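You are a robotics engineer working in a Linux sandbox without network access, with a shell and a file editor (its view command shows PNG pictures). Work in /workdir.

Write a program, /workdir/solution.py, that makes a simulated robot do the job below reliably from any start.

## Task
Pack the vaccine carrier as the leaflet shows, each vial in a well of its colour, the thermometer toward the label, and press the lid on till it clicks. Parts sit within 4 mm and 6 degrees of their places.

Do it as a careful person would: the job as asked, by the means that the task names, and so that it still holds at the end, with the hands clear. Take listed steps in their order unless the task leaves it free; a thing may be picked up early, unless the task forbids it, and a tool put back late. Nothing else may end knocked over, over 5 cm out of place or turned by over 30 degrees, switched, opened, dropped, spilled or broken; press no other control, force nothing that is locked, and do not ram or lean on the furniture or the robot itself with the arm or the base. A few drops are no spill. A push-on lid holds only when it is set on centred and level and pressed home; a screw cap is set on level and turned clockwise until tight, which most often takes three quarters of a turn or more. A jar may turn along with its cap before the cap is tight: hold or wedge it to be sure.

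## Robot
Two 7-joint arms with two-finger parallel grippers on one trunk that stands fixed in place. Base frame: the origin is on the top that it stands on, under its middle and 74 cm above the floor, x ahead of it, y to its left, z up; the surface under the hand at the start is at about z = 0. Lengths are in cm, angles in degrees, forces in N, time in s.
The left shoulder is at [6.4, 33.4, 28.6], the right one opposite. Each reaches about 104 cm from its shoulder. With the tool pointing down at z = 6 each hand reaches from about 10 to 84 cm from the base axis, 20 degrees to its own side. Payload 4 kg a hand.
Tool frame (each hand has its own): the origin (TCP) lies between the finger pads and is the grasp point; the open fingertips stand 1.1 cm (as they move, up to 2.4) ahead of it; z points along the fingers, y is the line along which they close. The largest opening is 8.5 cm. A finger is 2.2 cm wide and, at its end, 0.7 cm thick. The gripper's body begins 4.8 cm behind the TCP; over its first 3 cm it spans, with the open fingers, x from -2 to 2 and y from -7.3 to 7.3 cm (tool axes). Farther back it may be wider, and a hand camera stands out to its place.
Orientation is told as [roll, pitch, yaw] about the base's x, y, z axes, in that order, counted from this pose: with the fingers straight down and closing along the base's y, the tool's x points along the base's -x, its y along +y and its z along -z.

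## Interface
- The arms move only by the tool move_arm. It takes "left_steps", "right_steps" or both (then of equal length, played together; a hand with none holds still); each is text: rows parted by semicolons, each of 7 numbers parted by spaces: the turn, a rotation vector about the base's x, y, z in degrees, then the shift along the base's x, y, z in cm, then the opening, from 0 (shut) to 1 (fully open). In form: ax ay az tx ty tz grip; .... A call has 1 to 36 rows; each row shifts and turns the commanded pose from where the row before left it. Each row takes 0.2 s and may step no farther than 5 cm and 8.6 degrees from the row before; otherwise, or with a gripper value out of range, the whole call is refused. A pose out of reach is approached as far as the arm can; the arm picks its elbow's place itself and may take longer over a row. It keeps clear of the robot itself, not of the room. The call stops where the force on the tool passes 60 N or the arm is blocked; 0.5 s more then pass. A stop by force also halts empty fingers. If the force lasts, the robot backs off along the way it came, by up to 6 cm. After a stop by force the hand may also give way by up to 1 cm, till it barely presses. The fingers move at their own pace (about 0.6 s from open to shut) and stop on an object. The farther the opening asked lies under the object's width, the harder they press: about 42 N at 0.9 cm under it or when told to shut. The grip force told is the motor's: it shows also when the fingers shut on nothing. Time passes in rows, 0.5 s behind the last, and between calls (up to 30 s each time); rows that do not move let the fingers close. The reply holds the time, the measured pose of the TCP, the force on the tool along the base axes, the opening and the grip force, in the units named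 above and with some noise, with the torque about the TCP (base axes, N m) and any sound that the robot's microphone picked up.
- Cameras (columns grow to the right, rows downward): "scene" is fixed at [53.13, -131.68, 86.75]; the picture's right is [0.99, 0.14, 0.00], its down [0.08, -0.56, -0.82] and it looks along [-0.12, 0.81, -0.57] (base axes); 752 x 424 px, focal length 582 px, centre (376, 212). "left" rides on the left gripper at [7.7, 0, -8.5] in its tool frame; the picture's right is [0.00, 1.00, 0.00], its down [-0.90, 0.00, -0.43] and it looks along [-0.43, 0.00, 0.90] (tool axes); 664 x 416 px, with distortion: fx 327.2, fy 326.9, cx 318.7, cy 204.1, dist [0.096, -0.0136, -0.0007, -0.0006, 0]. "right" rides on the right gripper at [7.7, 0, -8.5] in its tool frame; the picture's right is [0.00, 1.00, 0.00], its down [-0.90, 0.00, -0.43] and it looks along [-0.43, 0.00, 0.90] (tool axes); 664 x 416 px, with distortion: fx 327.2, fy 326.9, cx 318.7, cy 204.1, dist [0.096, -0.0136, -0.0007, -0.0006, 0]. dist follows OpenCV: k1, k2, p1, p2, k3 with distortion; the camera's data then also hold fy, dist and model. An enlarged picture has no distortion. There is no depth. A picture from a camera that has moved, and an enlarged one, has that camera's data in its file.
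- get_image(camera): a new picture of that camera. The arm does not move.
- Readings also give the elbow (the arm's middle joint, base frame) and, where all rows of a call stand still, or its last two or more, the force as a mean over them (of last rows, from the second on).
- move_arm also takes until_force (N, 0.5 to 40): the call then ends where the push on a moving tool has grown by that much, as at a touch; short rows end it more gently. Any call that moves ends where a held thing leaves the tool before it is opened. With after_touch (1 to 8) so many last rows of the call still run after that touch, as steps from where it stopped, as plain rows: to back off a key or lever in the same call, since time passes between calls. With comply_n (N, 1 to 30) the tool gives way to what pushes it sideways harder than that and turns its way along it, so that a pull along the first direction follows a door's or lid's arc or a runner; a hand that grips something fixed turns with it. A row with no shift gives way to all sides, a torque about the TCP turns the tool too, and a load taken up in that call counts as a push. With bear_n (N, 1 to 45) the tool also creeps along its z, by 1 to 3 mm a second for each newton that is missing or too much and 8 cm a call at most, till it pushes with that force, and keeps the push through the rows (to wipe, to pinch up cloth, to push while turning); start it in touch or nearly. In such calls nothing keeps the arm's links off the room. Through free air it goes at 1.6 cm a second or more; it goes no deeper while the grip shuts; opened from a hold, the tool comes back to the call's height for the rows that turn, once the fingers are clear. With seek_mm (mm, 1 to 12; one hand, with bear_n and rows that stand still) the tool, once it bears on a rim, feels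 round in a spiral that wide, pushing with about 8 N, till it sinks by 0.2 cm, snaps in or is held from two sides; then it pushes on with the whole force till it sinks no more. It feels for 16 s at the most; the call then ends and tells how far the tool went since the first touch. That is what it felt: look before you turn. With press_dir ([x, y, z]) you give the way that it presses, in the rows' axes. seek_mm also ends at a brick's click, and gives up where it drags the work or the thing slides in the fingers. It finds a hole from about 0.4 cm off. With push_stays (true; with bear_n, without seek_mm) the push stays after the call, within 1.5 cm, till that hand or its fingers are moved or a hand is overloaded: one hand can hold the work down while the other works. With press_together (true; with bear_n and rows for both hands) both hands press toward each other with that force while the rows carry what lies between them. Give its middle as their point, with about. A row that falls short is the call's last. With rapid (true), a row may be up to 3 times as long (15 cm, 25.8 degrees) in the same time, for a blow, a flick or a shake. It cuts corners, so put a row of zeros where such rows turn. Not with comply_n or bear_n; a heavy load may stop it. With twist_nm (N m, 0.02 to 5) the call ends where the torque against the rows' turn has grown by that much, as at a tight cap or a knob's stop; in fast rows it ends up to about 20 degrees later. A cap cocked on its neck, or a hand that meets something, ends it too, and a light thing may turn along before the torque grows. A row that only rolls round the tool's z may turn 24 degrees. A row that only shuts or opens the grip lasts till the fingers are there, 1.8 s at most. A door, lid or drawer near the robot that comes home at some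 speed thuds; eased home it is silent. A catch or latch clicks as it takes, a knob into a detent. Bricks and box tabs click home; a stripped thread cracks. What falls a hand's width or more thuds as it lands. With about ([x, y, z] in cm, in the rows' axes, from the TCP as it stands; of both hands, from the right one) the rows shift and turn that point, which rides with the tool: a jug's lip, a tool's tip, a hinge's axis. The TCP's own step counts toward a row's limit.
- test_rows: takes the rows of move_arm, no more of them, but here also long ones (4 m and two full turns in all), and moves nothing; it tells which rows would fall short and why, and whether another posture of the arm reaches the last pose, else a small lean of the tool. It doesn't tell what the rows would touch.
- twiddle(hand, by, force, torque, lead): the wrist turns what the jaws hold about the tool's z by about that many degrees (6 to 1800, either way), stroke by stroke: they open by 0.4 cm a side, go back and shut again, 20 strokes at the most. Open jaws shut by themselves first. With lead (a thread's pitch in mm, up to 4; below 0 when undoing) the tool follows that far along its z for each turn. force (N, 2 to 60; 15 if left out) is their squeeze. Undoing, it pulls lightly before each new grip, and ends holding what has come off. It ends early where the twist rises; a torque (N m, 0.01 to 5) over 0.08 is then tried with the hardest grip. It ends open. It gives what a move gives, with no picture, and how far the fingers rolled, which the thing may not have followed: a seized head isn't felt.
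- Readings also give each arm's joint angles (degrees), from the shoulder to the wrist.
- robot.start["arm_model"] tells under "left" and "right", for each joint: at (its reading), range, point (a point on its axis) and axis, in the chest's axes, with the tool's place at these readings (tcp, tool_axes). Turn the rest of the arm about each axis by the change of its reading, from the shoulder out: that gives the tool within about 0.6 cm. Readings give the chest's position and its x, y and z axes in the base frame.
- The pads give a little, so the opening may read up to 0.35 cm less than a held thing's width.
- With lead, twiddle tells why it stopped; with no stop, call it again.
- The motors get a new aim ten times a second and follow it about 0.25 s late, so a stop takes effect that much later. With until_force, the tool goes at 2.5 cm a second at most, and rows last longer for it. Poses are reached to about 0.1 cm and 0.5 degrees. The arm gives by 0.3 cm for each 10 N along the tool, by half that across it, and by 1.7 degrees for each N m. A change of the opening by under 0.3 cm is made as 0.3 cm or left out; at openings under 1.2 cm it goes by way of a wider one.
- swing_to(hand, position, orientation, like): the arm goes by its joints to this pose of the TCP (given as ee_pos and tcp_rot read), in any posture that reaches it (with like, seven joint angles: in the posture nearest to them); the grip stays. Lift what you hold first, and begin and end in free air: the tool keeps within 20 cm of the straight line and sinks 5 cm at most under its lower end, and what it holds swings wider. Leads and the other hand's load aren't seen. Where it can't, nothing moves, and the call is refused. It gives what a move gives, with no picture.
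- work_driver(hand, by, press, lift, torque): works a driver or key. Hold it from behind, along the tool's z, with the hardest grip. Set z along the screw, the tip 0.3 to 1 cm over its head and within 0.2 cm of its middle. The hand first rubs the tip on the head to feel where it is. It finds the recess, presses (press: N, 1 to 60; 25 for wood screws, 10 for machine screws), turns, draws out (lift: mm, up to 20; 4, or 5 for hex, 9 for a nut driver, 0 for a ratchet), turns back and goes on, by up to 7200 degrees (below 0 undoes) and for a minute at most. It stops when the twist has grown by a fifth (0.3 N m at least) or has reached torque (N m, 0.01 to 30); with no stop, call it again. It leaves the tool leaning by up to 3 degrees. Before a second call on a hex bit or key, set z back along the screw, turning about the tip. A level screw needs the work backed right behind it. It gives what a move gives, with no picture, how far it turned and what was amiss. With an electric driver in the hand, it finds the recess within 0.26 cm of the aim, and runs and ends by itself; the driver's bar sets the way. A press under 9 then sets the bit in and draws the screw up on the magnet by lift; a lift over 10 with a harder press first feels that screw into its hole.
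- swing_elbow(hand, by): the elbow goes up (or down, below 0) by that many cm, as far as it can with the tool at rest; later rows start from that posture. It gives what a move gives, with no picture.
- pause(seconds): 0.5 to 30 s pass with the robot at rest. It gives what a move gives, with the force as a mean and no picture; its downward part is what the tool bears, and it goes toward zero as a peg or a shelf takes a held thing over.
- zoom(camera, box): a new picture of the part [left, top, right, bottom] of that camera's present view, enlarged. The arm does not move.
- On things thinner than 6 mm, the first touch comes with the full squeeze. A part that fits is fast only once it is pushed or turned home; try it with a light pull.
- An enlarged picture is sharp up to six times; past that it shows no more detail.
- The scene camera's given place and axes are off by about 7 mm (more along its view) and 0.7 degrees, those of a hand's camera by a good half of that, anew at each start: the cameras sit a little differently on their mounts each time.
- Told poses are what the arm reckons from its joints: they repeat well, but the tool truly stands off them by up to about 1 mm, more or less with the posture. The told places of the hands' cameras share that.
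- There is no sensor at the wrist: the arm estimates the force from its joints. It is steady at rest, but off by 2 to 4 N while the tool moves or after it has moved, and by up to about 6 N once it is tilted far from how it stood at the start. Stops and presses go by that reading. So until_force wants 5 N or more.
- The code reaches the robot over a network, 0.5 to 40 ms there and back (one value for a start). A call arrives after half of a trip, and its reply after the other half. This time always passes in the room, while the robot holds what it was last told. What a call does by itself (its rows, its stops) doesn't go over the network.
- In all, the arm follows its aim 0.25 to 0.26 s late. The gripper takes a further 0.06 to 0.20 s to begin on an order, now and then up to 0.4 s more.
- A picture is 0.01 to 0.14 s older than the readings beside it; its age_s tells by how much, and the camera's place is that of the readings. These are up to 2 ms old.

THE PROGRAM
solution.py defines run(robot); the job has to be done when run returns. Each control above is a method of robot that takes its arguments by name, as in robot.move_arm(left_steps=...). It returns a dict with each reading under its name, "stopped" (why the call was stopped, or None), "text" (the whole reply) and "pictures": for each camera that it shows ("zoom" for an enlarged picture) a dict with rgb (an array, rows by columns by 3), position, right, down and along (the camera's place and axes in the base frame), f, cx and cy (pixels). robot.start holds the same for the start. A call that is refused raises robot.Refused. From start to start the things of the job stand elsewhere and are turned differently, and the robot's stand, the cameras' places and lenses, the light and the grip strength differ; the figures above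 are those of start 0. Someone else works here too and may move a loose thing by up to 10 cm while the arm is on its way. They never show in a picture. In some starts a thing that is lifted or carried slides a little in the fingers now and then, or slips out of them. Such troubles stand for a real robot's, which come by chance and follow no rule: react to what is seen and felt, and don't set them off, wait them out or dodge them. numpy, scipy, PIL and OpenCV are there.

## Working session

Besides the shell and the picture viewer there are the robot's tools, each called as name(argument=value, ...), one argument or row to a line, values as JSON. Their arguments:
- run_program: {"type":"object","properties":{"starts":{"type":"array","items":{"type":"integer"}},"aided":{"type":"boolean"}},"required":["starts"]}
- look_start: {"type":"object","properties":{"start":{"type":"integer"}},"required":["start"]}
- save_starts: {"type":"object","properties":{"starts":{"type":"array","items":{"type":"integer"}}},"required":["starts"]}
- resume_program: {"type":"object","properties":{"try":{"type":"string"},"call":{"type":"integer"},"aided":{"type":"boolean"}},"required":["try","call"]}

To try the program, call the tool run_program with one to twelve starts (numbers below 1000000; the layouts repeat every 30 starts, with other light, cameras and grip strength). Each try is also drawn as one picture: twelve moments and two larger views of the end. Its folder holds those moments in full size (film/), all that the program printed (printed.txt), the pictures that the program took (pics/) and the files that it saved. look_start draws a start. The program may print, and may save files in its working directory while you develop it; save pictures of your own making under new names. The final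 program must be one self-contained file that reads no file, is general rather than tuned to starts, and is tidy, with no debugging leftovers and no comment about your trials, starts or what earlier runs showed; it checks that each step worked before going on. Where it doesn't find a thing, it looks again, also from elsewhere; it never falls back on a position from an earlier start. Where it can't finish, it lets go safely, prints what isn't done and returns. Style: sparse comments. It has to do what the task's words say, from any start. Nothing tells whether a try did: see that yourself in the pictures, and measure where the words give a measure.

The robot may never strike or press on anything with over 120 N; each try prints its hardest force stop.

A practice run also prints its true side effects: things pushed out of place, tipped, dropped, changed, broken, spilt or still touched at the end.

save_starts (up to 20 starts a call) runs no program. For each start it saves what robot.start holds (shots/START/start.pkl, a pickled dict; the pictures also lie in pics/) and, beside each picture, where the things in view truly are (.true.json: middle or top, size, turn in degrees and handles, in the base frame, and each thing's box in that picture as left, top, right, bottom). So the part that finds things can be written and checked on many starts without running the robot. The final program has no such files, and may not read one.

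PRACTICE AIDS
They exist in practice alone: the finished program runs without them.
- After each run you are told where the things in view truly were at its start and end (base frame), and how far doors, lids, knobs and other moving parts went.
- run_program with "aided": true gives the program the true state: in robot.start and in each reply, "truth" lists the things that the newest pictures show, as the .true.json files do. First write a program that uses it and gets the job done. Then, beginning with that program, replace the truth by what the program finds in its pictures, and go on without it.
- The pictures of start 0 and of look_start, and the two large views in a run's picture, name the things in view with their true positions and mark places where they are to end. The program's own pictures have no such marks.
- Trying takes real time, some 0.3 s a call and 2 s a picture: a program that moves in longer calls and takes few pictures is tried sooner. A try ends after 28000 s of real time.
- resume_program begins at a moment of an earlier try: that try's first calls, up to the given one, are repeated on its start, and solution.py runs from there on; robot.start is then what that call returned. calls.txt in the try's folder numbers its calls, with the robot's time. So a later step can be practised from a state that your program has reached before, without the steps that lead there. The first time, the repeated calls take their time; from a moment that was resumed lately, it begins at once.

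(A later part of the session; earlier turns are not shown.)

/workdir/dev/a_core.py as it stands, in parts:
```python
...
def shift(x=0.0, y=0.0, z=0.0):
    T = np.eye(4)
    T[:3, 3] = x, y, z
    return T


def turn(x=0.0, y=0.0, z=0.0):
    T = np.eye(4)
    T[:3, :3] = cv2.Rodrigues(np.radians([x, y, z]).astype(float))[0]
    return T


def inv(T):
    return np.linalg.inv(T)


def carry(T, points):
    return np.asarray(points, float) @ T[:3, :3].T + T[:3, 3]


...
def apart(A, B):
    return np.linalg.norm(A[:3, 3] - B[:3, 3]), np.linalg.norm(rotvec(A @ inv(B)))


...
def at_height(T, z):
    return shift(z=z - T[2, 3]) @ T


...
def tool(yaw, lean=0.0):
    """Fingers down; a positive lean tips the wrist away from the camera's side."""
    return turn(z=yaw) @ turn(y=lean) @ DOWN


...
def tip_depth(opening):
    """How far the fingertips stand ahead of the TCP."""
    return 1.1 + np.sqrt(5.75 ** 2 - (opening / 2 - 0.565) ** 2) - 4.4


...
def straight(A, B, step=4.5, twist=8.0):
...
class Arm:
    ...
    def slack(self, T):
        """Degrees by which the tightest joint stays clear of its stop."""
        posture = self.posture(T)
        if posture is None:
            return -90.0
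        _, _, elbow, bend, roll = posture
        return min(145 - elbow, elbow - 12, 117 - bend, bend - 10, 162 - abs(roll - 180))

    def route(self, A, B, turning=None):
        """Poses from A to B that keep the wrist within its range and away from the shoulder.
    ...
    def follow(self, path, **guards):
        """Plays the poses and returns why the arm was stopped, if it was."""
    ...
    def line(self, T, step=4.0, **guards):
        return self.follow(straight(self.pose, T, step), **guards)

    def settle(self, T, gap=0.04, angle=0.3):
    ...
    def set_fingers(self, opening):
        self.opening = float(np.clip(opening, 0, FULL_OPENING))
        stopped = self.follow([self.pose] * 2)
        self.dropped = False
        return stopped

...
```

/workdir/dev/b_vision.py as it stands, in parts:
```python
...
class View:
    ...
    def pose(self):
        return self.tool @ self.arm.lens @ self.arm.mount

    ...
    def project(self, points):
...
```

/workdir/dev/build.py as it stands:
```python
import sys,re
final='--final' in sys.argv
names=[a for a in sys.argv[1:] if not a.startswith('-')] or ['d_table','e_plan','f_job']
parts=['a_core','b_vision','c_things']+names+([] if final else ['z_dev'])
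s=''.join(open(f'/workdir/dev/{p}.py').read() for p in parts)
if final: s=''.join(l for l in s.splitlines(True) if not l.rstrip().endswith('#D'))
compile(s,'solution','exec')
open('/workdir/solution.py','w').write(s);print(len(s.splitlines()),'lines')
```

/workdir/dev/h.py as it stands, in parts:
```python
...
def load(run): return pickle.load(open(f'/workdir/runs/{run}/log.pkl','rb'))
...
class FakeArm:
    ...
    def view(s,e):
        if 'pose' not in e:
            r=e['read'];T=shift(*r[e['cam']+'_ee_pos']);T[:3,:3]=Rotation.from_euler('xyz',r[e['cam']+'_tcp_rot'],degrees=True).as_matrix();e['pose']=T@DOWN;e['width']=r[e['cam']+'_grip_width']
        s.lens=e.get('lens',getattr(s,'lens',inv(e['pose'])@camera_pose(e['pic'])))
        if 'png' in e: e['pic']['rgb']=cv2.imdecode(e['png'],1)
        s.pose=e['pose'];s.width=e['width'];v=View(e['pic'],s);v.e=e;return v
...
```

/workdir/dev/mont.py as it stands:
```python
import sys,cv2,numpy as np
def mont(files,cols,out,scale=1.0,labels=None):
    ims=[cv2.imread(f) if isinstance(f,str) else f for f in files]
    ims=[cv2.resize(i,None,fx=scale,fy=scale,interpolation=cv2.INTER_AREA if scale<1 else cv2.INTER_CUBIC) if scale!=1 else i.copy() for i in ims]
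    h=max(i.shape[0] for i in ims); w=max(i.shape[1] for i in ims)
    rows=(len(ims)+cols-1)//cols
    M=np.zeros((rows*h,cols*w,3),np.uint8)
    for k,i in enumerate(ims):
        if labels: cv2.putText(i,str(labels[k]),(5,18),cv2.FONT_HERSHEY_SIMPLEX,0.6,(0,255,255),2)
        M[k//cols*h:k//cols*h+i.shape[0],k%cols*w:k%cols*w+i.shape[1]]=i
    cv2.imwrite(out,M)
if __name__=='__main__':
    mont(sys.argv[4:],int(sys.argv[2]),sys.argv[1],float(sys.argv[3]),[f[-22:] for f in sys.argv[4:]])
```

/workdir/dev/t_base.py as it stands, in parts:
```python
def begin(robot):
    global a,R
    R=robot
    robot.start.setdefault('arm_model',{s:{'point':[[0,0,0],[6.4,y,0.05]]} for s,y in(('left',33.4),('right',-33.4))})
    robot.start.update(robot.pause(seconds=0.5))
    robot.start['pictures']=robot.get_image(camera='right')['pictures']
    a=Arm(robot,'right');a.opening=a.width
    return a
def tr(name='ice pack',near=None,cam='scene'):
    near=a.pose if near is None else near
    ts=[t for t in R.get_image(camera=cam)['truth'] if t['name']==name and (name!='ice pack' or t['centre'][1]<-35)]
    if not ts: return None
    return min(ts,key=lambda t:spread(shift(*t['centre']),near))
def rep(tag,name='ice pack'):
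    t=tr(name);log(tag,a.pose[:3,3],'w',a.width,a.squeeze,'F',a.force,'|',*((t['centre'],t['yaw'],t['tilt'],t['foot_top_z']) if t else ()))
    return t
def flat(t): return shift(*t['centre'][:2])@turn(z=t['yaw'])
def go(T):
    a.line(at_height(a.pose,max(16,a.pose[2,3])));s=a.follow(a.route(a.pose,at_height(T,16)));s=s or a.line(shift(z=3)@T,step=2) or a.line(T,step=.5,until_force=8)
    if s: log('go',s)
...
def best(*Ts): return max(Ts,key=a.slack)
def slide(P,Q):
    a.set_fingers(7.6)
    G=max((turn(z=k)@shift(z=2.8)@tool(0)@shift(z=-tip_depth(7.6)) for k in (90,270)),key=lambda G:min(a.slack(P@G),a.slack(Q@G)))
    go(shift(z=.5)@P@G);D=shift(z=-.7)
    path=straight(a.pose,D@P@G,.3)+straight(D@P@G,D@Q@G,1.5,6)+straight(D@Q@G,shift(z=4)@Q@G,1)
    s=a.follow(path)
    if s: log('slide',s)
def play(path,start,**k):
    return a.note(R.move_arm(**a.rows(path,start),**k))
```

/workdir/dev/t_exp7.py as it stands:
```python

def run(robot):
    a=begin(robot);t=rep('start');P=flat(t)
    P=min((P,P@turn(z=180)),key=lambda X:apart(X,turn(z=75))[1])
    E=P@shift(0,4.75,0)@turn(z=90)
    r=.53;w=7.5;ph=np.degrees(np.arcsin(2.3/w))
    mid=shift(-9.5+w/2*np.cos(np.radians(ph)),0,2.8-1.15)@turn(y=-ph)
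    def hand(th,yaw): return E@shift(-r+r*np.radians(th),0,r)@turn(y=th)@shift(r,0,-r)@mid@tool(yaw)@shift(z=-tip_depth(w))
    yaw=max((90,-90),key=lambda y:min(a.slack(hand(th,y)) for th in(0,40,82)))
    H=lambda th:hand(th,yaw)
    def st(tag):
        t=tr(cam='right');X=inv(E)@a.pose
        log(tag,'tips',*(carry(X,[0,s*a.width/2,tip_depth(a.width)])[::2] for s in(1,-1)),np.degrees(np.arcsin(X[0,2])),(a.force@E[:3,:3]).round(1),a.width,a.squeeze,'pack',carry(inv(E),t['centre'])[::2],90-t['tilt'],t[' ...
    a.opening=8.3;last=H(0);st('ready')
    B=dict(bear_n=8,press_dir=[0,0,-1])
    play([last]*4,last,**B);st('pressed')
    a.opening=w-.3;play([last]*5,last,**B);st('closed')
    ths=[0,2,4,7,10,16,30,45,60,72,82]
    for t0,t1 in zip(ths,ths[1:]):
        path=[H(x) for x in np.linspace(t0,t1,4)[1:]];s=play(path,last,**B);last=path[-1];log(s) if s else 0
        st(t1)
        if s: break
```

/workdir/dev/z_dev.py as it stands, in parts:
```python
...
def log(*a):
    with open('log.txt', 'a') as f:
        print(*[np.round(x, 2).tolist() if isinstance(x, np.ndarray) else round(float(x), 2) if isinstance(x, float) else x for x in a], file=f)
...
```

View /workdir/dev/m1.png

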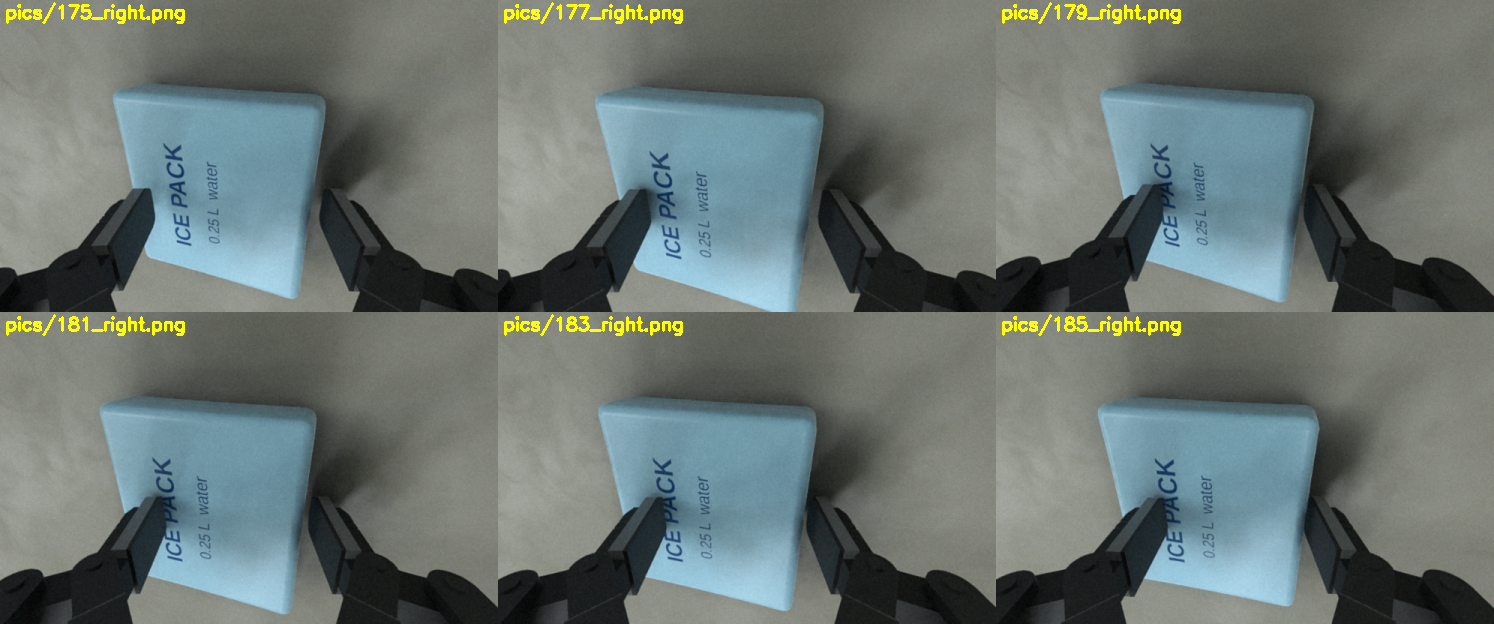

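```bash
cd /workdir/dev; python3 - <<'E'
s=open('t_exp7.py').read()
i=s.index("    a.opening=8.3")
s=s[:i]+'''    a.line(shift(*-.4*E[:3,0])@shift(z=.5)@H(0));a.set_fingers(7.6)
    T=shift(*.25*E[:3,0]);E=T@E
    last=shift(z=.15)@H(0);a.line(last,step=.2);a.settle(last);st('ready')
    N=shift(z=-.7)@H(0);play(straight(last,N,.2),last);last=N;st('pressed')
    a.opening=7.25;play([last]*3,last);st('closed')
    ths=[0,1.5,3,5,8,16,30,45,60,72,82]
    for t0,t1 in zip(ths,ths[1:]):
        path=[shift(z=-.7)@H(x) for x in np.linspace(t0,t1,4)[1:]];s=play(path,last);last=path[-1];log(s) if s else 0
        st(t1)
        if s or t1>10 and tr(cam='right')['tilt']==90: break
'''
open('t_exp7.py','w').write(s)
E
python3 build.py t_base t_exp7
```

```text
802 lines
```

resume_program(
  try="029_start3",
  call=138,
  aided=true,
)

```text
start 3: the program ran to its end; ended at 238 s after 25 calls; force stops 0; side effects: none; picture: runs/031_start3/film.png
truly, at the start (base frame, cm): ice pack middle [67.8, -39.0, 4.8], turned -148.0 degrees; ice pack middle [53.1, -41.0, 4.8], turned -54.0 degrees; ice pack middle [57.8, -25.3, 5.2], turned 52.0 degrees; ice pack middle [62.5, -29.0, 5.2], turned 52.0 degrees; vial insert middle [14.5, 2.6, 3.6], turned -22.0 degrees; vaccine vial middle [9.8, 11.6, 2.5], turned 162.0 degrees; vaccine vial middle [4.2, 22.2, 2.5], turned -133.0 degrees; diluent vial middle [32.7, 23.7, 2.5], turned -35.0 degrees; diluent vial middle [25.5, 20.4, 2.5], turned 32.0 degrees; thermometer middle [19.7, 11.2, 3.4], turned 41.0 degrees; foam pad middle [23.8, -33.3, 1.7], turned 45.0 degrees; carrier lid middle [44.1, 13.3, 4.6], turned -53.0 degrees; ice pack rack middle [55.4, -23.4, 1.3], turned -38.0 degrees; vaccine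 carrier middle [31.5, -11.0, 4.9], turned -45.0 degrees; leaflet middle [71.5, -11.8, 13.3], turned -50.0 degrees
truly, at the end (base frame, cm): ice pack middle [53.6, -47.6, 1.4], turned -106.0 degrees; ice pack middle [57.8, -25.3, 5.2], turned 52.0 degrees; ice pack middle [62.5, -29.0, 5.2], turned 52.0 degrees; vaccine vial middle [4.2, 22.2, 2.5], turned -133.0 degrees; foam pad middle [23.8, -33.3, 1.7], turned 45.0 degrees; carrier lid middle [44.1, 13.3, 4.6], turned -53.0 degrees; ice pack rack middle [55.4, -23.4, 1.3], turned -38.0 degrees; leaflet middle [71.5, -11.8, 13.3], turned -50.0 degrees; vaccine carrier middle [31.5, -11.0, 4.9], turned -45.0 degrees
```

```bash
cd /workdir/runs/031_start3; cut -c1-260 log.txt; cat printed.txt | head
```

```text
start [55.89, -48.25, 3.41] w 8.32 0.0 F [-0.6, -1.7, -1.5] | [54.3, -47.8, 1.4] -106.0 90 [0.0, 2.8]
ready tips [-9.55, 0.53] [-2.32, 2.88] 18.0 [-0.1, 0.1, -1.9] 7.6 0.1 pack [-4.78, 1.4] 0 [0.0, 2.8]
pressed tips [-9.69, 0.26] [-2.37, 2.7] 18.4 [1.1, -0.6, 9.3] 7.72 3.8 pack [-4.78, 1.4] 0 [0.0, 2.8]
closed tips [-9.45, 0.34] [-2.52, 2.72] 19.0 [1.6, 1.2, 0.7] 7.33 1.2 pack [-4.37, 1.4] 0 [0.0, 2.8]
1.5 tips [-9.43, 0.54] [-2.43, 2.72] 17.3 [0.6, 0.8, 1.7] 7.33 0.4 pack [-4.27, 1.4] 0 [0.0, 2.8]
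3 tips [-9.38, 0.71] [-2.34, 2.73] 16.0 [1.1, 1.0, -0.6] 7.33 0.2 pack [-4.27, 1.4] 0 [0.0, 2.8]
5 tips [-9.36, 1.04] [-2.24, 2.8] 13.9 [-0.3, 0.3, -1.3] 7.33 0.0 pack [-4.27, 1.4] 0 [0.0, 2.8]
8 tips [-9.31, 1.49] [-2.11, 2.88] 10.9 [1.4, 0.7, -1.3] 7.33 0.2 pack [-4.27, 1.4] 0 [0.0, 2.8]
16 tips [-9.02, 2.69] [-1.7, 3.03] 2.6 [1.4, 0.6, -0.4] 7.33 0.1 pack [-4.27, 1.4] 0 [0.0, 2.8]
```

```bash
cd /workdir/dev; cat > t_exp7.py <<'E'

def run(robot):
    a=begin(robot);t=rep('start');P=flat(t)
    P=min((P,P@turn(z=180)),key=lambda X:apart(X,turn(z=75))[1])
    E=P@shift(.0,4.75,0)@turn(z=90)@shift(.3)
    r=.53;w=7.0;p0=5;p1=np.degrees(np.arcsin(2.35/w))
    def hand(th,ph,down,yaw):
        B=shift(-9.5+w*np.cos(np.radians(p0)),0,2.8)@turn(y=-ph)@shift(-w/2)
        return E@shift(-r+r*np.radians(th),0,r-down)@turn(y=th)@shift(r,0,-r)@B@tool(yaw)@shift(z=-tip_depth(w))
    yaw=max((90,-90),key=lambda y:min(a.slack(hand(th,p1,0,y)) for th in(0,40,82)))
    H=lambda th,ph=p1,down=.8:hand(th,ph,down,yaw)
    def st(tag):
        t=tr(cam='right');X=inv(E)@a.pose
        log(tag,'tips',*(carry(X,[0,s*a.width/2,tip_depth(a.width)])[::2] for s in(1,-1)),np.degrees(np.arcsin(X[0,2])),(a.force@E[:3,:3]).round(1),a.width,a.squeeze,'pack',carry(inv(E),t['centre'])[::2],90-t['tilt'],t['foot_top_z'])
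    a.line(shift(z=3)@a.pose);a.set_fingers(w);a.line(shift(*-.8*E[:3,0])@H(0,p0,-2));a.line(shift(*-.8*E[:3,0])@H(0,p0,-.15))
    last=H(0,p0,-.15);a.line(last,step=.2);a.settle(last);st('ready')
    N=H(0,p0);play(straight(last,N,.2),last);last=N;st('pressed')
    path=[H(0,x) for x in np.linspace(p0,p1,7)[1:]];play(path,last);last=path[-1];st('wedged')
    ths=[0,1.5,3,5,8,16,30,45,60,72,82]
    for t0,t1 in zip(ths,ths[1:]):
        path=[H(x) for x in np.linspace(t0,t1,4)[1:]];s=play(path,last);last=path[-1];log(s) if s else 0
        st(t1)
        if s or t1>10 and tr(cam='right')['tilt']==90: break
E
python3 build.py t_base t_exp7
```

```text
802 lines
```

resume_program(
  try="029_start3",
  call=138,
  aided=true,
)

```text
start 3: the program ran to its end; ended at 236 s after 20 calls; force stops 0; side effects: vc pack is still touched; picture: runs/032_start3/film.png
truly, at the start (base frame, cm): ice pack middle [67.8, -39.0, 4.8], turned -148.0 degrees; ice pack middle [53.1, -41.0, 4.8], turned -54.0 degrees; ice pack middle [57.8, -25.3, 5.2], turned 52.0 degrees; ice pack middle [62.5, -29.0, 5.2], turned 52.0 degrees; vial insert middle [14.5, 2.6, 3.6], turned -22.0 degrees; vaccine vial middle [9.8, 11.6, 2.5], turned 162.0 degrees; vaccine vial middle [4.2, 22.2, 2.5], turned -133.0 degrees; diluent vial middle [32.7, 23.7, 2.5], turned -35.0 degrees; diluent vial middle [25.5, 20.4, 2.5], turned 32.0 degrees; thermometer middle [19.7, 11.2, 3.4], turned 41.0 degrees; foam pad middle [23.8, -33.3, 1.7], turned 45.0 degrees; carrier lid middle [44.1, 13.3, 4.6], turned -53.0 degrees; ice pack rack middle [55.4, -23.4, 1.3], turned -38.0 degrees; vaccine carrier middle [31.5, -11.0, 4.9], turned -45.0 degrees; leaflet middle [71.5,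 -11.8, 13.3], turned -50.0 degrees
truly, at the end (base frame, cm): ice pack middle [53.2, -47.6, 1.4], turned -106.0 degrees; ice pack middle [26.7, -6.1, 6.8], turned -135.0 degrees; ice pack middle [57.8, -25.3, 5.2], turned 52.0 degrees; ice pack middle [62.5, -29.0, 5.2], turned 52.0 degrees; vaccine vial middle [9.8, 11.6, 2.5], turned 162.0 degrees; vaccine vial middle [4.2, 22.2, 2.5], turned -133.0 degrees; diluent vial middle [32.7, 23.7, 2.5], turned -35.0 degrees; diluent vial middle [25.5, 20.4, 2.5], turned 32.0 degrees; thermometer middle [19.7, 11.2, 3.4], turned 41.0 degrees; foam pad middle [23.8, -33.3, 1.7], turned 45.0 degrees; carrier lid middle [44.1, 13.3, 4.6], turned -53.0 degrees; ice pack rack middle [55.4, -23.4, 1.3], turned -38.0 degrees; leaflet middle [71.5, -11.8, 13.3], turned -50.0 degrees; vaccine carrier middle [31.5, -11.0, 4.9], turned -45.0 degrees
```

```bash
cd /workdir/runs/032_start3; cut -c1-260 log.txt; cat printed.txt | head
```

```text
start [55.89, -48.25, 3.41] w 8.32 0.0 F [-0.6, -1.7, -1.5] | [54.3, -47.8, 1.4] -106.0 90 [0.0, 2.8]
ready tips [-9.4, 2.38] [-2.42, 2.96] 4.7 [1.0, 0.2, -1.2] 7.0 0.0 pack [-4.64, 1.4] 0 [0.0, 2.8]
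pressed tips [-9.57, 2.08] [-2.45, 2.74] 5.3 [3.3, 0.3, 9.9] 7.15 5.4 pack [-4.64, 1.4] 0 [0.0, 2.8]
wedged tips [-9.23, 0.33] [-2.63, 2.67] 19.6 [-0.4, 1.1, 10.2] 7.0 11.5 pack [-4.54, 1.4] 0 [0.0, 2.8]
1.5 tips [-9.13, 0.48] [-2.29, 2.73] 18.2 [-0.4, -0.2, 8.7] 7.2 16.0 pack [-4.45, 1.4] 0 [0.0, 2.8]
stopped in row 2 (right hand): the held thing left the tool; the commanded pose is now the measured one
3 tips [-9.04, 0.52] [-2.31, 2.72] 18.1 [-0.2, 0.2, 1.6] 7.08 0.9 pack [-3.94, 1.4] 0 [0.0, 2.8]
```

```bash
cd /workdir/dev; cat > t_exp7.py <<'E'

def run(robot):
    a=begin(robot)
    for w,inter,down,h in VARIANTS:
        a.line(at_height(a.pose,max(7,a.pose[2,3])));a.set_fingers(w)
        t=tr(cam='right');P=flat(t)
        P=min((P,P@turn(z=180)),key=lambda X:apart(X,turn(z=75))[1])
        E=P@shift(.0,4.75,0)@turn(z=90)@shift(.25)
        r=.53;p1=np.degrees(np.arcsin((2.8-h)/w));p0=np.degrees(np.arccos(min(1,np.cos(np.radians(p1))+inter/w)))
        def hand(th,ph,down,yaw):
            B=shift(-9.5+w*np.cos(np.radians(p0)),0,2.8)@turn(y=-ph)@shift(-w/2)
            return E@shift(-r+r*np.radians(th),0,r-down)@turn(y=th)@shift(r,0,-r)@B@tool(yaw)@shift(z=-tip_depth(w))
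        yaw=max((90,-90),key=lambda y:min(a.slack(hand(th,p1,0,y)) for th in(0,40,82)))
        H=lambda th,ph=p1,down=down:hand(th,ph,down,yaw)
        back=shift(*-.7*E[:3,0])
        a.follow(straight(a.pose,back@H(0,p0,-2))+straight(back@H(0,p0,-2),back@H(0,p0,-.15),.7))
        last=H(0,p0,-.15);a.line(last,step=.2);a.settle(last)
        path=straight(last,H(0,p0),.3)+[H(0,x) for x in np.linspace(p0,p1,5)[1:]];play(path,last);last=path[-1];q=(a.width,a.squeeze,a.force[2])
        path=[H(x) for x in np.linspace(0,24,13)[1:]];s=play(path,last);t=tr(cam='right')
        log((w,inter,down,h),q,(s or '')[:18],(a.width,a.squeeze,a.force[2]),'pack',carry(inv(E),t['centre'])[::2],90-t['tilt'])
        if not s: play([H(x) for x in np.linspace(24,0,7)[1:]]+[H(0,p1,-1)],path[-1])
VARIANTS=[(7.6,.15,.8,.45),(7.6,.25,1.3,.55),(7.6,.35,1.3,.55),(8.0,.2,1.3,.55),(7.0,.25,1.3,.55),(7.6,.3,1.3,.9),(6,.3,1.3,.55)]
E
python3 build.py t_base t_exp7
```

```text
801 lines
```

resume_program(
  try="029_start3",
  call=138,
  aided=true,
)

```text
start 3: the program ran to its end; ended at 313 s after 78 calls; force stops 0; side effects: vc pack is still touched; picture: runs/033_start3/film.png
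truly, at the start (base frame, cm): ice pack middle [67.8, -39.0, 4.8], turned -148.0 degrees; ice pack middle [53.1, -41.0, 4.8], turned -54.0 degrees; ice pack middle [57.8, -25.3, 5.2], turned 52.0 degrees; ice pack middle [62.5, -29.0, 5.2], turned 52.0 degrees; vial insert middle [14.5, 2.6, 3.6], turned -22.0 degrees; vaccine vial middle [9.8, 11.6, 2.5], turned 162.0 degrees; vaccine vial middle [4.2, 22.2, 2.5], turned -133.0 degrees; diluent vial middle [32.7, 23.7, 2.5], turned -35.0 degrees; diluent vial middle [25.5, 20.4, 2.5], turned 32.0 degrees; thermometer middle [19.7, 11.2, 3.4], turned 41.0 degrees; foam pad middle [23.8, -33.3, 1.7], turned 45.0 degrees; carrier lid middle [44.1, 13.3, 4.6], turned -53.0 degrees; ice pack rack middle [55.4, -23.4, 1.3], turned -38.0 degrees; vaccine carrier middle [31.5, -11.0, 4.9], turned -45.0 degrees; leaflet middle [71.5, -11.8, 13.3], turned -50.0 degrees
truly, at the end (base frame, cm): ice pack middle [50.1, -46.3, 1.4], turned -106.0 degrees; ice pack middle [26.7, -6.1, 6.8], turned -135.0 degrees; ice pack middle [57.8, -25.3, 5.2], turned 52.0 degrees; ice pack middle [62.5, -29.0, 5.2], turned 52.0 degrees; vaccine vial middle [4.2, 22.2, 2.5], turned -133.0 degrees; diluent vial middle [25.5, 20.4, 2.5], turned 32.0 degrees; thermometer middle [19.7, 11.2, 3.4], turned 41.0 degrees; foam pad middle [23.8, -33.3, 1.7], turned 45.0 degrees; ice pack rack middle [55.4, -23.4, 1.3], turned -38.0 degrees; leaflet middle [71.5, -11.8, 13.3], turned -50.0 degrees; vaccine carrier middle [31.5, -11.0, 4.9], turned -45.0 degrees
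```

```bash
cd /workdir/runs/033_start3; cut -c1-260 log.txt; cat printed.txt | head
```

```text
(7.6, 0.15, 0.8, 0.45) (8.6, 1.4, np.float64(2.9))  (7.8, 0.9, np.float64(2.2)) pack [-4.24, 1.4] 0
(7.6, 0.25, 1.3, 0.55) (7.75, 20.8, np.float64(18.5)) stopped in row 4 ( (7.25, 1.8, np.float64(2.4)) pack [-4.49, 1.4] 0
(7.6, 0.35, 1.3, 0.55) (7.92, 18.9, np.float64(16.2))  (7.75, 18.2, np.float64(19.1)) pack [-4.02, 2.8] -20
(8.0, 0.2, 1.3, 0.55) (8.32, 9.4, np.float64(17.2))  (8.25, 1.8, np.float64(1.7)) pack [-4.81, 1.4] 0
(7.0, 0.25, 1.3, 0.55) (7.25, 18.2, np.float64(16.4)) stopped in row 5 ( (7.08, 2.1, np.float64(0.8)) pack [-4.22, 1.4] 0
(7.6, 0.3, 1.3, 0.9) (7.95, 9.9, np.float64(15.8))  (7.85, 18.5, np.float64(15.2)) pack [-3.96, 2.4] -14
(6, 0.3, 1.3, 0.55) (6.25, 20.8, np.float64(15.8)) stopped in row 4 ( (6.05, 0.4, np.float64(1.0)) pack [-4.46, 1.4] 0
```

```bash
cd /workdir/dev; python3 - <<'E'
s=open('t_exp7.py').read()
s=s.replace("for w,inter,down,h in VARIANTS","for w,inter,down,h,lead in VARIANTS")
s=s.replace("return E@shift(-r+r*np.radians(th),0,r-down)","return E@shift(-r+r*np.radians(th)+max(0,down)*.3+lead*min(1,th/6),0,r-down)")
s=s.replace("log((w,inter,down,h),","log((w,inter,down,h,lead),").replace("a.force[2])","float(a.force[2]))")
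s=s[:s.index("VARIANTS=")]+"VARIANTS=[(8.5,.1,1.0,1.4,.7),(8.5,.05,1.0,1.8,.7),(8.5,.2,1.0,.9,.7),(8.2,.2,1.2,1.0,.7),(7.8,.3,1.2,.7,.7),(8.5,.1,.7,1.4,.5)]\n"
s=s.replace("    a=begin(robot)\n","    a=begin(robot)\n    a.line(shift(z=4)@a.pose)\n")
open('t_exp7.py','w').write(s)
E
python3 build.py t_base t_exp7
```

```text
802 lines
```

resume_program(
  try="029_start3",
  call=138,
  aided=true,
)

```text
start 3: the program ran to its end; ended at 302 s after 72 calls; force stops 0; side effects: none; picture: runs/034_start3/film.png
truly, at the start (base frame, cm): ice pack middle [67.8, -39.0, 4.8], turned -148.0 degrees; ice pack middle [53.1, -41.0, 4.8], turned -54.0 degrees; ice pack middle [57.8, -25.3, 5.2], turned 52.0 degrees; ice pack middle [62.5, -29.0, 5.2], turned 52.0 degrees; vial insert middle [14.5, 2.6, 3.6], turned -22.0 degrees; vaccine vial middle [9.8, 11.6, 2.5], turned 162.0 degrees; vaccine vial middle [4.2, 22.2, 2.5], turned -133.0 degrees; diluent vial middle [32.7, 23.7, 2.5], turned -35.0 degrees; diluent vial middle [25.5, 20.4, 2.5], turned 32.0 degrees; thermometer middle [19.7, 11.2, 3.4], turned 41.0 degrees; foam pad middle [23.8, -33.3, 1.7], turned 45.0 degrees; carrier lid middle [44.1, 13.3, 4.6], turned -53.0 degrees; ice pack rack middle [55.4, -23.4, 1.3], turned -38.0 degrees; vaccine carrier middle [31.5, -11.0, 4.9], turned -45.0 degrees; leaflet middle [71.5, -11.8, 13.3], turned -50.0 degrees
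truly, at the end (base frame, cm): ice pack middle [45.7, -45.4, 1.4], turned -105.0 degrees; ice pack middle [26.7, -6.1, 6.8], turned -135.0 degrees; ice pack middle [57.8, -25.3, 5.2], turned 52.0 degrees; ice pack middle [62.5, -29.0, 5.2], turned 52.0 degrees; vial insert middle [14.5, 2.6, 3.6], turned -22.0 degrees; foam pad middle [23.8, -33.3, 1.7], turned 45.0 degrees; carrier lid middle [44.1, 13.3, 4.6], turned -53.0 degrees; ice pack rack middle [55.4, -23.4, 1.3], turned -38.0 degrees; vaccine carrier middle [31.5, -11.0, 4.9], turned -45.0 degrees; leaflet middle [71.5, -11.8, 13.3], turned -50.0 degrees
```

```bash
cd /workdir/runs/034_start3; cut -c1-260 log.txt; cat printed.txt | head
```

```text
(8.5, 0.1, 1.0, 1.4, 0.7) (8.55, 8.7, 11.7)  (8.6, 10.2, 12.6) pack [-3.1, 2.9] -21
(8.5, 0.05, 1.0, 1.8, 0.7) (8.55, 9.4, 16.3)  (8.6, 9.6, 17.5) pack [-3.08, 3.1] -24
(8.5, 0.2, 1.0, 0.9, 0.7) (8.55, 8.4, 17.4)  (8.55, 8.5, 19.7) pack [-3.01, 3.0] -23
(8.2, 0.2, 1.2, 1.0, 0.7) (8.28, 13.7, 22.6) stopped in row 6 ( (8.4, 1.3, 1.1) pack [-2.09, 1.4] 0
(7.8, 0.3, 1.2, 0.7, 0.7) (8.2, 14.6, 21.4) stopped in row 12  (7.95, 0.2, 1.5) pack [-2.31, 1.4] 0
(8.5, 0.1, 0.7, 1.4, 0.5) (8.55, 0.8, 12.4)  (8.55, 1.5, 17.2) pack [-3.3, 3.0] -23
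```

```bash
cd /workdir/dev
cat > t_exp8.py <<'E'

def raising(E,yaw,h=1.0,most=55,down=.9):
    r=.53;p1=np.degrees(np.arcsin((2.8-h)/8.5))
    def hand(th,ph,down,lead,u=-9.5,z=h):
        A=carry(shift(-r+r*np.radians(th)+lead,0,r-down)@turn(y=th),[u+r,0,z-r])
        return E@shift(*A)@turn(y=min(th-ph,most))@shift(8.5/2)@tool(yaw)@shift(z=-tip_depth(8.5))
    s0=8.5*np.cos(np.radians(3));s1=8.5*np.cos(np.radians(p1));z0=2.8-8.5*np.sin(np.radians(3))
    E=E@shift(.25)
    start=[hand(0,3,-.2,x,z=z0) for x in(-.9,-.6,-.3,0)]
    press=[hand(0,3,down*k,.3*down*k,z=z0) for k in(0,.5,1)]
    wedge=[hand(0,3+(p1-3)*k,down,.3*down,-9.5+(s0-s1)*k,z0+(h-z0)*k) for k in(.33,.66,1)]
    lift=[hand(th,p1,np.interp(th,[0,40,62,94],[down,down,.35,.3]),np.interp(th,[0,6,40,62],[.3*down,.3*down+.5,.3*down+.5,.4]),-9.5+(s0-s1)) for th in np.linspace(0,94,25)[1:]]
    return start,press+wedge+lift

def run(robot):
    a=begin(robot);a.line(shift(z=6)@a.pose)
    for x,y,yaw_,h,most in VARIANTS:
        Q=shift(x,y)@turn(z=yaw_-90)
        t=tr()
        if t['tilt']<5:
            P=flat(t);a.set_fingers(4.5);G=max((shift(z=8.0)@tool(k) for k in(0,180)),key=lambda G:a.slack(P@G));go(P@G);a.set_fingers(0)
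            a.line(shift(z=4)@a.pose);T=best(*(shift(x,y,.6)@turn(z=yaw_)@shift(4)@turn(y=-25)@turn(z=k)@G for k in(90,270)))
            a.follow(a.route(a.pose,shift(z=3)@T));a.line(T);a.set_fingers(8.5);a.line(shift(z=8)@T);t=tr()
        for k in range(3):
            P=flat(t);P=min((P,P@turn(z=180)),key=lambda X:apart(X,Q)[1])
            if apart(P,Q)[1]<15 and apart(P,Q)[0]<3: break
            slide(P,Q);t=tr()
        E=P@shift(0,4.75,0)@turn(z=90)
        yaw=max((90,-90),key=lambda y:min(a.slack(T) for T in raising(E,y,h,most)[1]))
        start,path=raising(E,yaw,h,most);a.set_fingers(8.5);go(start[0]);a.follow(start);a.settle(start[-1])
        s=play(path,a.pose);f=a.force@E[:3,:3];t0=tr()
        up=shift(z=1.2)@path[-1];play(straight(path[-1],up,.4)+straight(up,up@shift(z=-5),1.5)+straight(up@shift(z=-5),shift(z=8)@up@shift(z=-5),2),path[-1]);t=tr()
        log((x,y,yaw_,h,most),'slack',min(a.slack(T) for T in path),s,f.round(1),t0['tilt'],carry(inv(E),t0['centre']),'->',t['tilt'],carry(inv(E),t['centre']))
VARIANTS=[(54,-48,165,1.0,55),(54,-48,165,1.4,50),(52,-46,200,1.0,50),(56,-50,130,1.0,45)]
E
python3 build.py t_base t_exp8
```

```text
813 lines
```

resume_program(
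  try="029_start3",
  call=138,
  aided=true,
)

```text
start 3: the program crashed; ended at 253 s after 25 calls; force stops 0; side effects: none; picture: runs/035_start3/film.png
truly, at the start (base frame, cm): ice pack middle [67.8, -39.0, 4.8], turned -148.0 degrees; ice pack middle [53.1, -41.0, 4.8], turned -54.0 degrees; ice pack middle [57.8, -25.3, 5.2], turned 52.0 degrees; ice pack middle [62.5, -29.0, 5.2], turned 52.0 degrees; vial insert middle [14.5, 2.6, 3.6], turned -22.0 degrees; vaccine vial middle [9.8, 11.6, 2.5], turned 162.0 degrees; vaccine vial middle [4.2, 22.2, 2.5], turned -133.0 degrees; diluent vial middle [32.7, 23.7, 2.5], turned -35.0 degrees; diluent vial middle [25.5, 20.4, 2.5], turned 32.0 degrees; thermometer middle [19.7, 11.2, 3.4], turned 41.0 degrees; foam pad middle [23.8, -33.3, 1.7], turned 45.0 degrees; carrier lid middle [44.1, 13.3, 4.6], turned -53.0 degrees; ice pack rack middle [55.4, -23.4, 1.3], turned -38.0 degrees; vaccine carrier middle [31.5, -11.0, 4.9], turned -45.0 degrees; leaflet middle [71.5, -11.8, 13.3], turned -50.0 degrees
truly, at the end (base frame, cm): ice pack middle [53.1, -47.3, 1.4], turned -104.0 degrees; ice pack middle [26.7, -6.1, 6.8], turned -135.0 degrees; ice pack middle [57.8, -25.3, 5.2], turned 52.0 degrees; ice pack middle [62.5, -29.0, 5.2], turned 52.0 degrees; vial insert middle [14.5, 2.6, 3.6], turned -22.0 degrees; vaccine vial middle [9.8, 11.6, 2.5], turned 162.0 degrees; vaccine vial middle [4.2, 22.2, 2.5], turned -133.0 degrees; diluent vial middle [32.7, 23.7, 2.5], turned -35.0 degrees; diluent vial middle [25.5, 20.4, 2.5], turned 32.0 degrees; thermometer middle [19.7, 11.2, 3.4], turned 41.0 degrees; foam pad middle [23.8, -33.3, 1.7], turned 45.0 degrees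; carrier lid middle [44.1, 13.3, 4.6], turned -53.0 degrees; ice pack rack middle [55.4, -23.4, 1.3], turned -38.0 degrees; vaccine carrier middle [31.5, -11.0, 4.9], turned -45.0 degrees
Traceback (most recent call last):
  File "solution.py", line 810, in run
    try: _run(robot)
         ~~~~^^^^^^^
  File "solution.py", line 782, in run
    s=play(path,a.pose);f=a.force@E[:3,:3];t0=tr()
  File "solution.py", line 751, in play
    return a.note(R.move_arm(**a.rows(path,start),**k))
                  ~~~~~~~~~~^^^^^^^^^^^^^^^^^^^^^^^^^^
Refused: row 1 steps farther than a row can; nothing moved
```

```bash
cd /workdir/runs/035_start3; cut -c1-260 log.txt; cat printed.txt | head
```

```text
(54, -48, 165, 1.0, 55) slack -16.15 None [-1.0, -4.0, 11.4] 148 [-0.86, -0.13, 4.6] -> 90 [-3.46, -0.15, 1.4]
go fell short
Traceback (most recent call last):
  File "solution.py", line 810, in run
    try: _run(robot)
         ~~~~^^^^^^^
  File "solution.py", line 782, in run
    s=play(path,a.pose);f=a.force@E[:3,:3];t0=tr()
  File "solution.py", line 751, in play
    return a.note(R.move_arm(**a.rows(path,start),**k))
                  ~~~~~~~~~~^^^^^^^^^^^^^^^^^^^^^^^^^^
Refused: row 1 steps farther than a row can; nothing moved

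Traceback (most recent call last):
  File "solution.py", line 810, in run
    try: _run(robot)
         ~~~~^^^^^^^
  File "solution.py", line 782, in run
    s=play(path,a.pose);f=a.force@E[:3,:3];t0=tr()
```

```bash
cd /workdir/dev; cat > t16.py <<'E'
from h import *
exec(open('t_exp8.py').read().split('def run')[0])
class A(Arm):
    def __init__(s): s.shoulder=np.array([6.4,-33.4,28.6]);s.sign=1
a=A()
for most in(45,55):
  print(most,'rel',*[f'{d:4d}' for d in range(0,360,20)])
  for R in(25,35,45,55,65,75,85):
    row=[]
    for d in range(0,360,20):
        E=shift(6.4+R,-33.4)@turn(z=d)@shift(4.75)
        row.append(max(min(a.slack(T) for T in raising(E,y,1.0,most)[1][::4]+raising(E,y,1.0,most)[1][-1:]) for y in(90,-90)))
    print('R',R,' ',*[f'{x:4.0f}' for x in row])
E
python3 t16.py
```

```text
45 rel    0   20   40   60   80  100  120  140  160  180  200  220  240  260  280  300  320  340
R 25     -7   -6   -5   -3   -2   -3   -4  -15  -90  -90  -90  -15   -4   -3   -2   -3   -5   -6
R 35     -7   -4    0    5   10   11    9   -3  -26  -90  -26   -3    9   11   10    5    0   -4
R 45    -90  -90   -6   16   22   23   17    8  -12  -25  -12    8   17   23   22   16   -6  -90
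R 55    -90  -90  -90  -90   21   36   28   17    5   -3    5   17   28   36   21  -90  -90  -90
R 65    -90  -90  -90  -90  -90   34   34   21    5   -9    5   21   34   34  -90  -90  -90  -90
R 75    -90  -90  -90  -90  -90  -90  -90  -90  -90  -90  -90  -90  -90  -90  -90  -90  -90  -90
R 85    -90  -90  -90  -90  -90  -90  -90  -90  -90  -90  -90  -90  -90  -90  -90  -90  -90  -90
55 rel    0   20   40   60   80  100  120  140  160  180  200  220  240  260  280  300  320  340
R 25     -7   -6   -5   -3   -2   -3   -4  -15  -90  -90  -90  -15   -4   -3   -2   -3   -5   -6
R 35     -7   -4    0    5   10   11    9   -3  -23  -90  -23   -3    9   11   10    5    0   -4
R 45    -90  -90  -90    4   22   23   17    8  -13  -90  -13    8   17   23   22    4  -90  -90
R 55    -90  -90  -90  -90   12   36   28   17    2   -8    2   17   28   36   12  -90  -90  -90
R 65    -90  -90  -90  -90  -90   28   34   21    5   -9    5   21   34   28  -90  -90  -90  -90
R 75    -90  -90  -90  -90  -90  -90  -90  -90  -90  -90  -90  -90  -90  -90  -90  -90  -90  -90
R 85    -90  -90  -90  -90  -90  -90  -90  -90  -90  -90  -90  -90  -90  -90  -90  -90  -90  -90
```

```bash
cd /workdir/dev; sed -i 's/^VARIANTS=.*/VARIANTS=[(54,-48,215,1.0,55),(54,-46,225,1.4,50),(46,-44,240,1.0,50),(62,-44,220,1.0,45)]/' t_exp8.py; python3 build.py t_base t_exp8
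```

```text
813 lines
```

resume_program(
  try="029_start3",
  call=138,
  aided=true,
)

```text
start 3: the program ran to its end; ended at 371 s after 101 calls; force stops 4, the hardest at 68 N; side effects: none; picture: runs/036_start3/film.png
truly, at the start (base frame, cm): ice pack middle [67.8, -39.0, 4.8], turned -148.0 degrees; ice pack middle [53.1, -41.0, 4.8], turned -54.0 degrees; ice pack middle [57.8, -25.3, 5.2], turned 52.0 degrees; ice pack middle [62.5, -29.0, 5.2], turned 52.0 degrees; vial insert middle [14.5, 2.6, 3.6], turned -22.0 degrees; vaccine vial middle [9.8, 11.6, 2.5], turned 162.0 degrees; vaccine vial middle [4.2, 22.2, 2.5], turned -133.0 degrees; diluent vial middle [32.7, 23.7, 2.5], turned -35.0 degrees; diluent vial middle [25.5, 20.4, 2.5], turned 32.0 degrees; thermometer middle [19.7, 11.2, 3.4], turned 41.0 degrees; foam pad middle [23.8, -33.3, 1.7], turned 45.0 degrees; carrier lid middle [44.1, 13.3, 4.6], turned -53.0 degrees; ice pack rack middle [55.4, -23.4, 1.3], turned -38.0 degrees; vaccine carrier middle [31.5, -11.0, 4.9], turned -45.0 degrees; leaflet middle [71.5, -11.8, 13.3], turned -50.0 degrees
truly, at the end (base frame, cm): ice pack middle [57.5, -47.2, 1.4], turned -44.0 degrees; ice pack middle [26.7, -6.1, 6.8], turned -135.0 degrees; ice pack middle [57.8, -25.3, 5.2], turned 52.0 degrees; ice pack middle [62.5, -29.0, 5.2], turned 52.0 degrees; vial insert middle [14.5, 2.6, 3.6], turned -22.0 degrees; vaccine vial middle [9.8, 11.6, 2.5], turned 162.0 degrees; vaccine vial middle [4.2, 22.2, 2.5], turned -133.0 degrees; diluent vial middle [32.7, 23.7, 2.5], turned -35.0 degrees; diluent vial middle [25.5, 20.4, 2.5], turned 32.0 degrees; thermometer middle [19.7, 11.2, 3.4], turned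 41.0 degrees; foam pad middle [23.8, -33.3, 1.7], turned 45.0 degrees; carrier lid middle [44.1, 13.3, 4.6], turned -53.0 degrees; ice pack rack middle [55.4, -23.4, 1.3], turned -38.0 degrees
```

```bash
cd /workdir/runs/036_start3; cut -c1-260 log.txt | head
```

```text
(54, -48, 215, 1.0, 55) slack 15.35 None [-0.2, -3.6, 5.3] 175 [2.72, -0.01, 4.8] -> 180 [3.17, -0.02, 4.8]
go fell short
slide stopped in row 3 (right hand): the force on the tool passed its limit at 65 N (the readings are from after the stop); the commanded pose is now the measured one
go fell short
slide stopped in row 3 (right hand): the force on the tool passed its limit at 68 N (the readings are from after the stop); the commanded pose is now the measured one
go fell short
slide stopped in row 3 (right hand): the force on the tool passed its limit at 64 N (the readings are from after the stop); the commanded pose is now the measured one
go stopped in row 6 (right hand): the force on the tool changed by as much as was asked; the commanded pose now lies on the row's line, as far along as the tool got
(54, -46, 225, 1.4, 50) slack 14.99 None [-0.7, -0.9, -2.3] 90 [-3.72, 0.02, 1.4] -> 90 [-3.72, 0.02, 1.4]
(46, -44, 240, 1.0, 50) slack 18.5 None [-1.0, -2.5, 7.5] 6 [2.83, 0.0, 4.8] -> 0 [3.41, 0.01, 4.8]
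```

```bash
cd /workdir/runs/036_start3; cut -c1-260 log.txt | tail -n +11
```

```text
(62, -44, 220, 1.0, 45) slack 26.03 None [-0.4, -1.8, -2.2] 90 [-0.72, -0.07, 1.4] -> 90 [-0.72, -0.07, 1.4]
```

```bash
cd /workdir/dev
cat > t17.py <<'E'
from h import *
ims=[]
for run in('019_start3','019_start19','019_start5','019_start9','019_start21','019_start16'):
    L=load(run);a=FakeArm(L[5]['table']);a.mount=L[20]['mount'];best=None
    for e in L[7:30]:
        t=[t for t in e['truth'] if 'rack' in t['name']]
        if not t or e['cam']!='right': continue
        v=a.view(e);c=np.array(t[0]['centre']);p=v.project(c[None])[0];d=np.linalg.norm(v.eye-c)
        if 130<p[0]<530 and 80<p[1]<260 and(best is None or d<best[0]): best=d,v,p,t[0]
    d,v,p,t=best;print(t);h=int(327*15/d)
    ims.append(cv2.resize(cv2.getRectSubPix(v.raw[...,::-1].copy(),(2*h,2*h),tuple(map(float,p))),(420,420),interpolation=cv2.INTER_CUBIC))
mont(ims,3,'m1.png')
E
python3 t17.py
```

```text
Traceback (most recent call last):
  File "/workdir/dev/t17.py", line 10, in <module>
    d,v,p,t=best;print(t);h=int(327*15/d)
    ^^^^^^^
TypeError: cannot unpack non-iterable NoneType object
```

View /workdir/dev/m1.png

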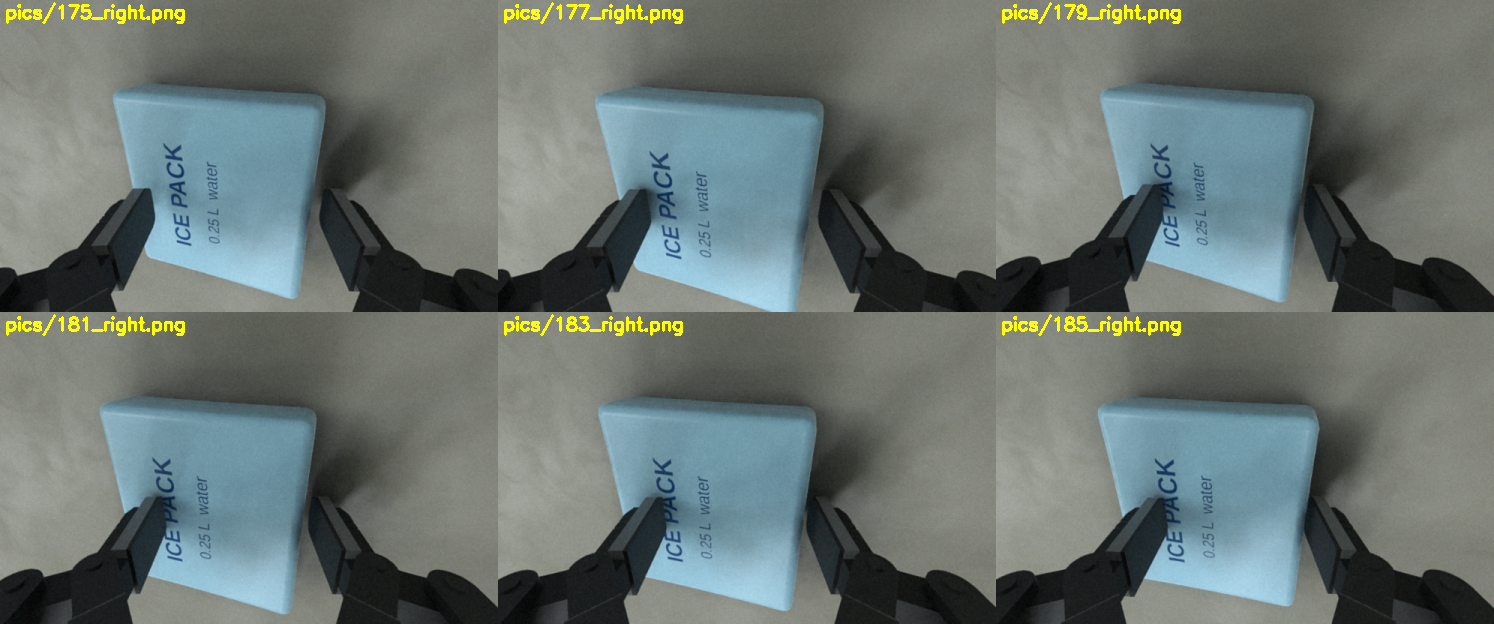

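```bash
cd /workdir/dev; sed -i 's/for e in L\[7:30\]/for e in L[:60]/; s/130<p\[0\]<530 and 80<p\[1\]<260/100<p[0]<560 and 60<p[1]<290/' t17.py; python3 t17.py
```

```text
{'name': 'ice pack rack', 'centre': [55.4, -23.4, 1.3], 'size': [24.4, 9.0, 2.6], 'yaw': -38.0, 'tilt': 0, 'foot_top_z': [0.0, 2.6]}
{'name': 'ice pack rack', 'centre': [60.1, -24.9, 1.3], 'size': [24.4, 9.0, 2.6], 'yaw': -40.0, 'tilt': 0, 'foot_top_z': [0.0, 2.6]}
{'name': 'ice pack rack', 'centre': [56.8, -22.4, 1.3], 'size': [24.4, 9.0, 2.6], 'yaw': -43.0, 'tilt': 0, 'foot_top_z': [0.0, 2.6]}
{'name': 'ice pack rack', 'centre': [56.6, -29.5, 1.3], 'size': [24.4, 9.0, 2.6], 'yaw': -44.0, 'tilt': 0, 'foot_top_z': [0.0, 2.6]}
{'name': 'ice pack rack', 'centre': [38.6, -45.1, 1.3], 'size': [24.4, 9.0, 2.6], 'yaw': -97.0, 'tilt': 0, 'foot_top_z': [0.0, 2.6]}
{'name': 'ice pack rack', 'centre': [56.2, -28.1, 1.3], 'size': [24.4, 9.0, 2.6], 'yaw': -48.0, 'tilt': 0, 'foot_top_z': [0.0, 2.6]}
```

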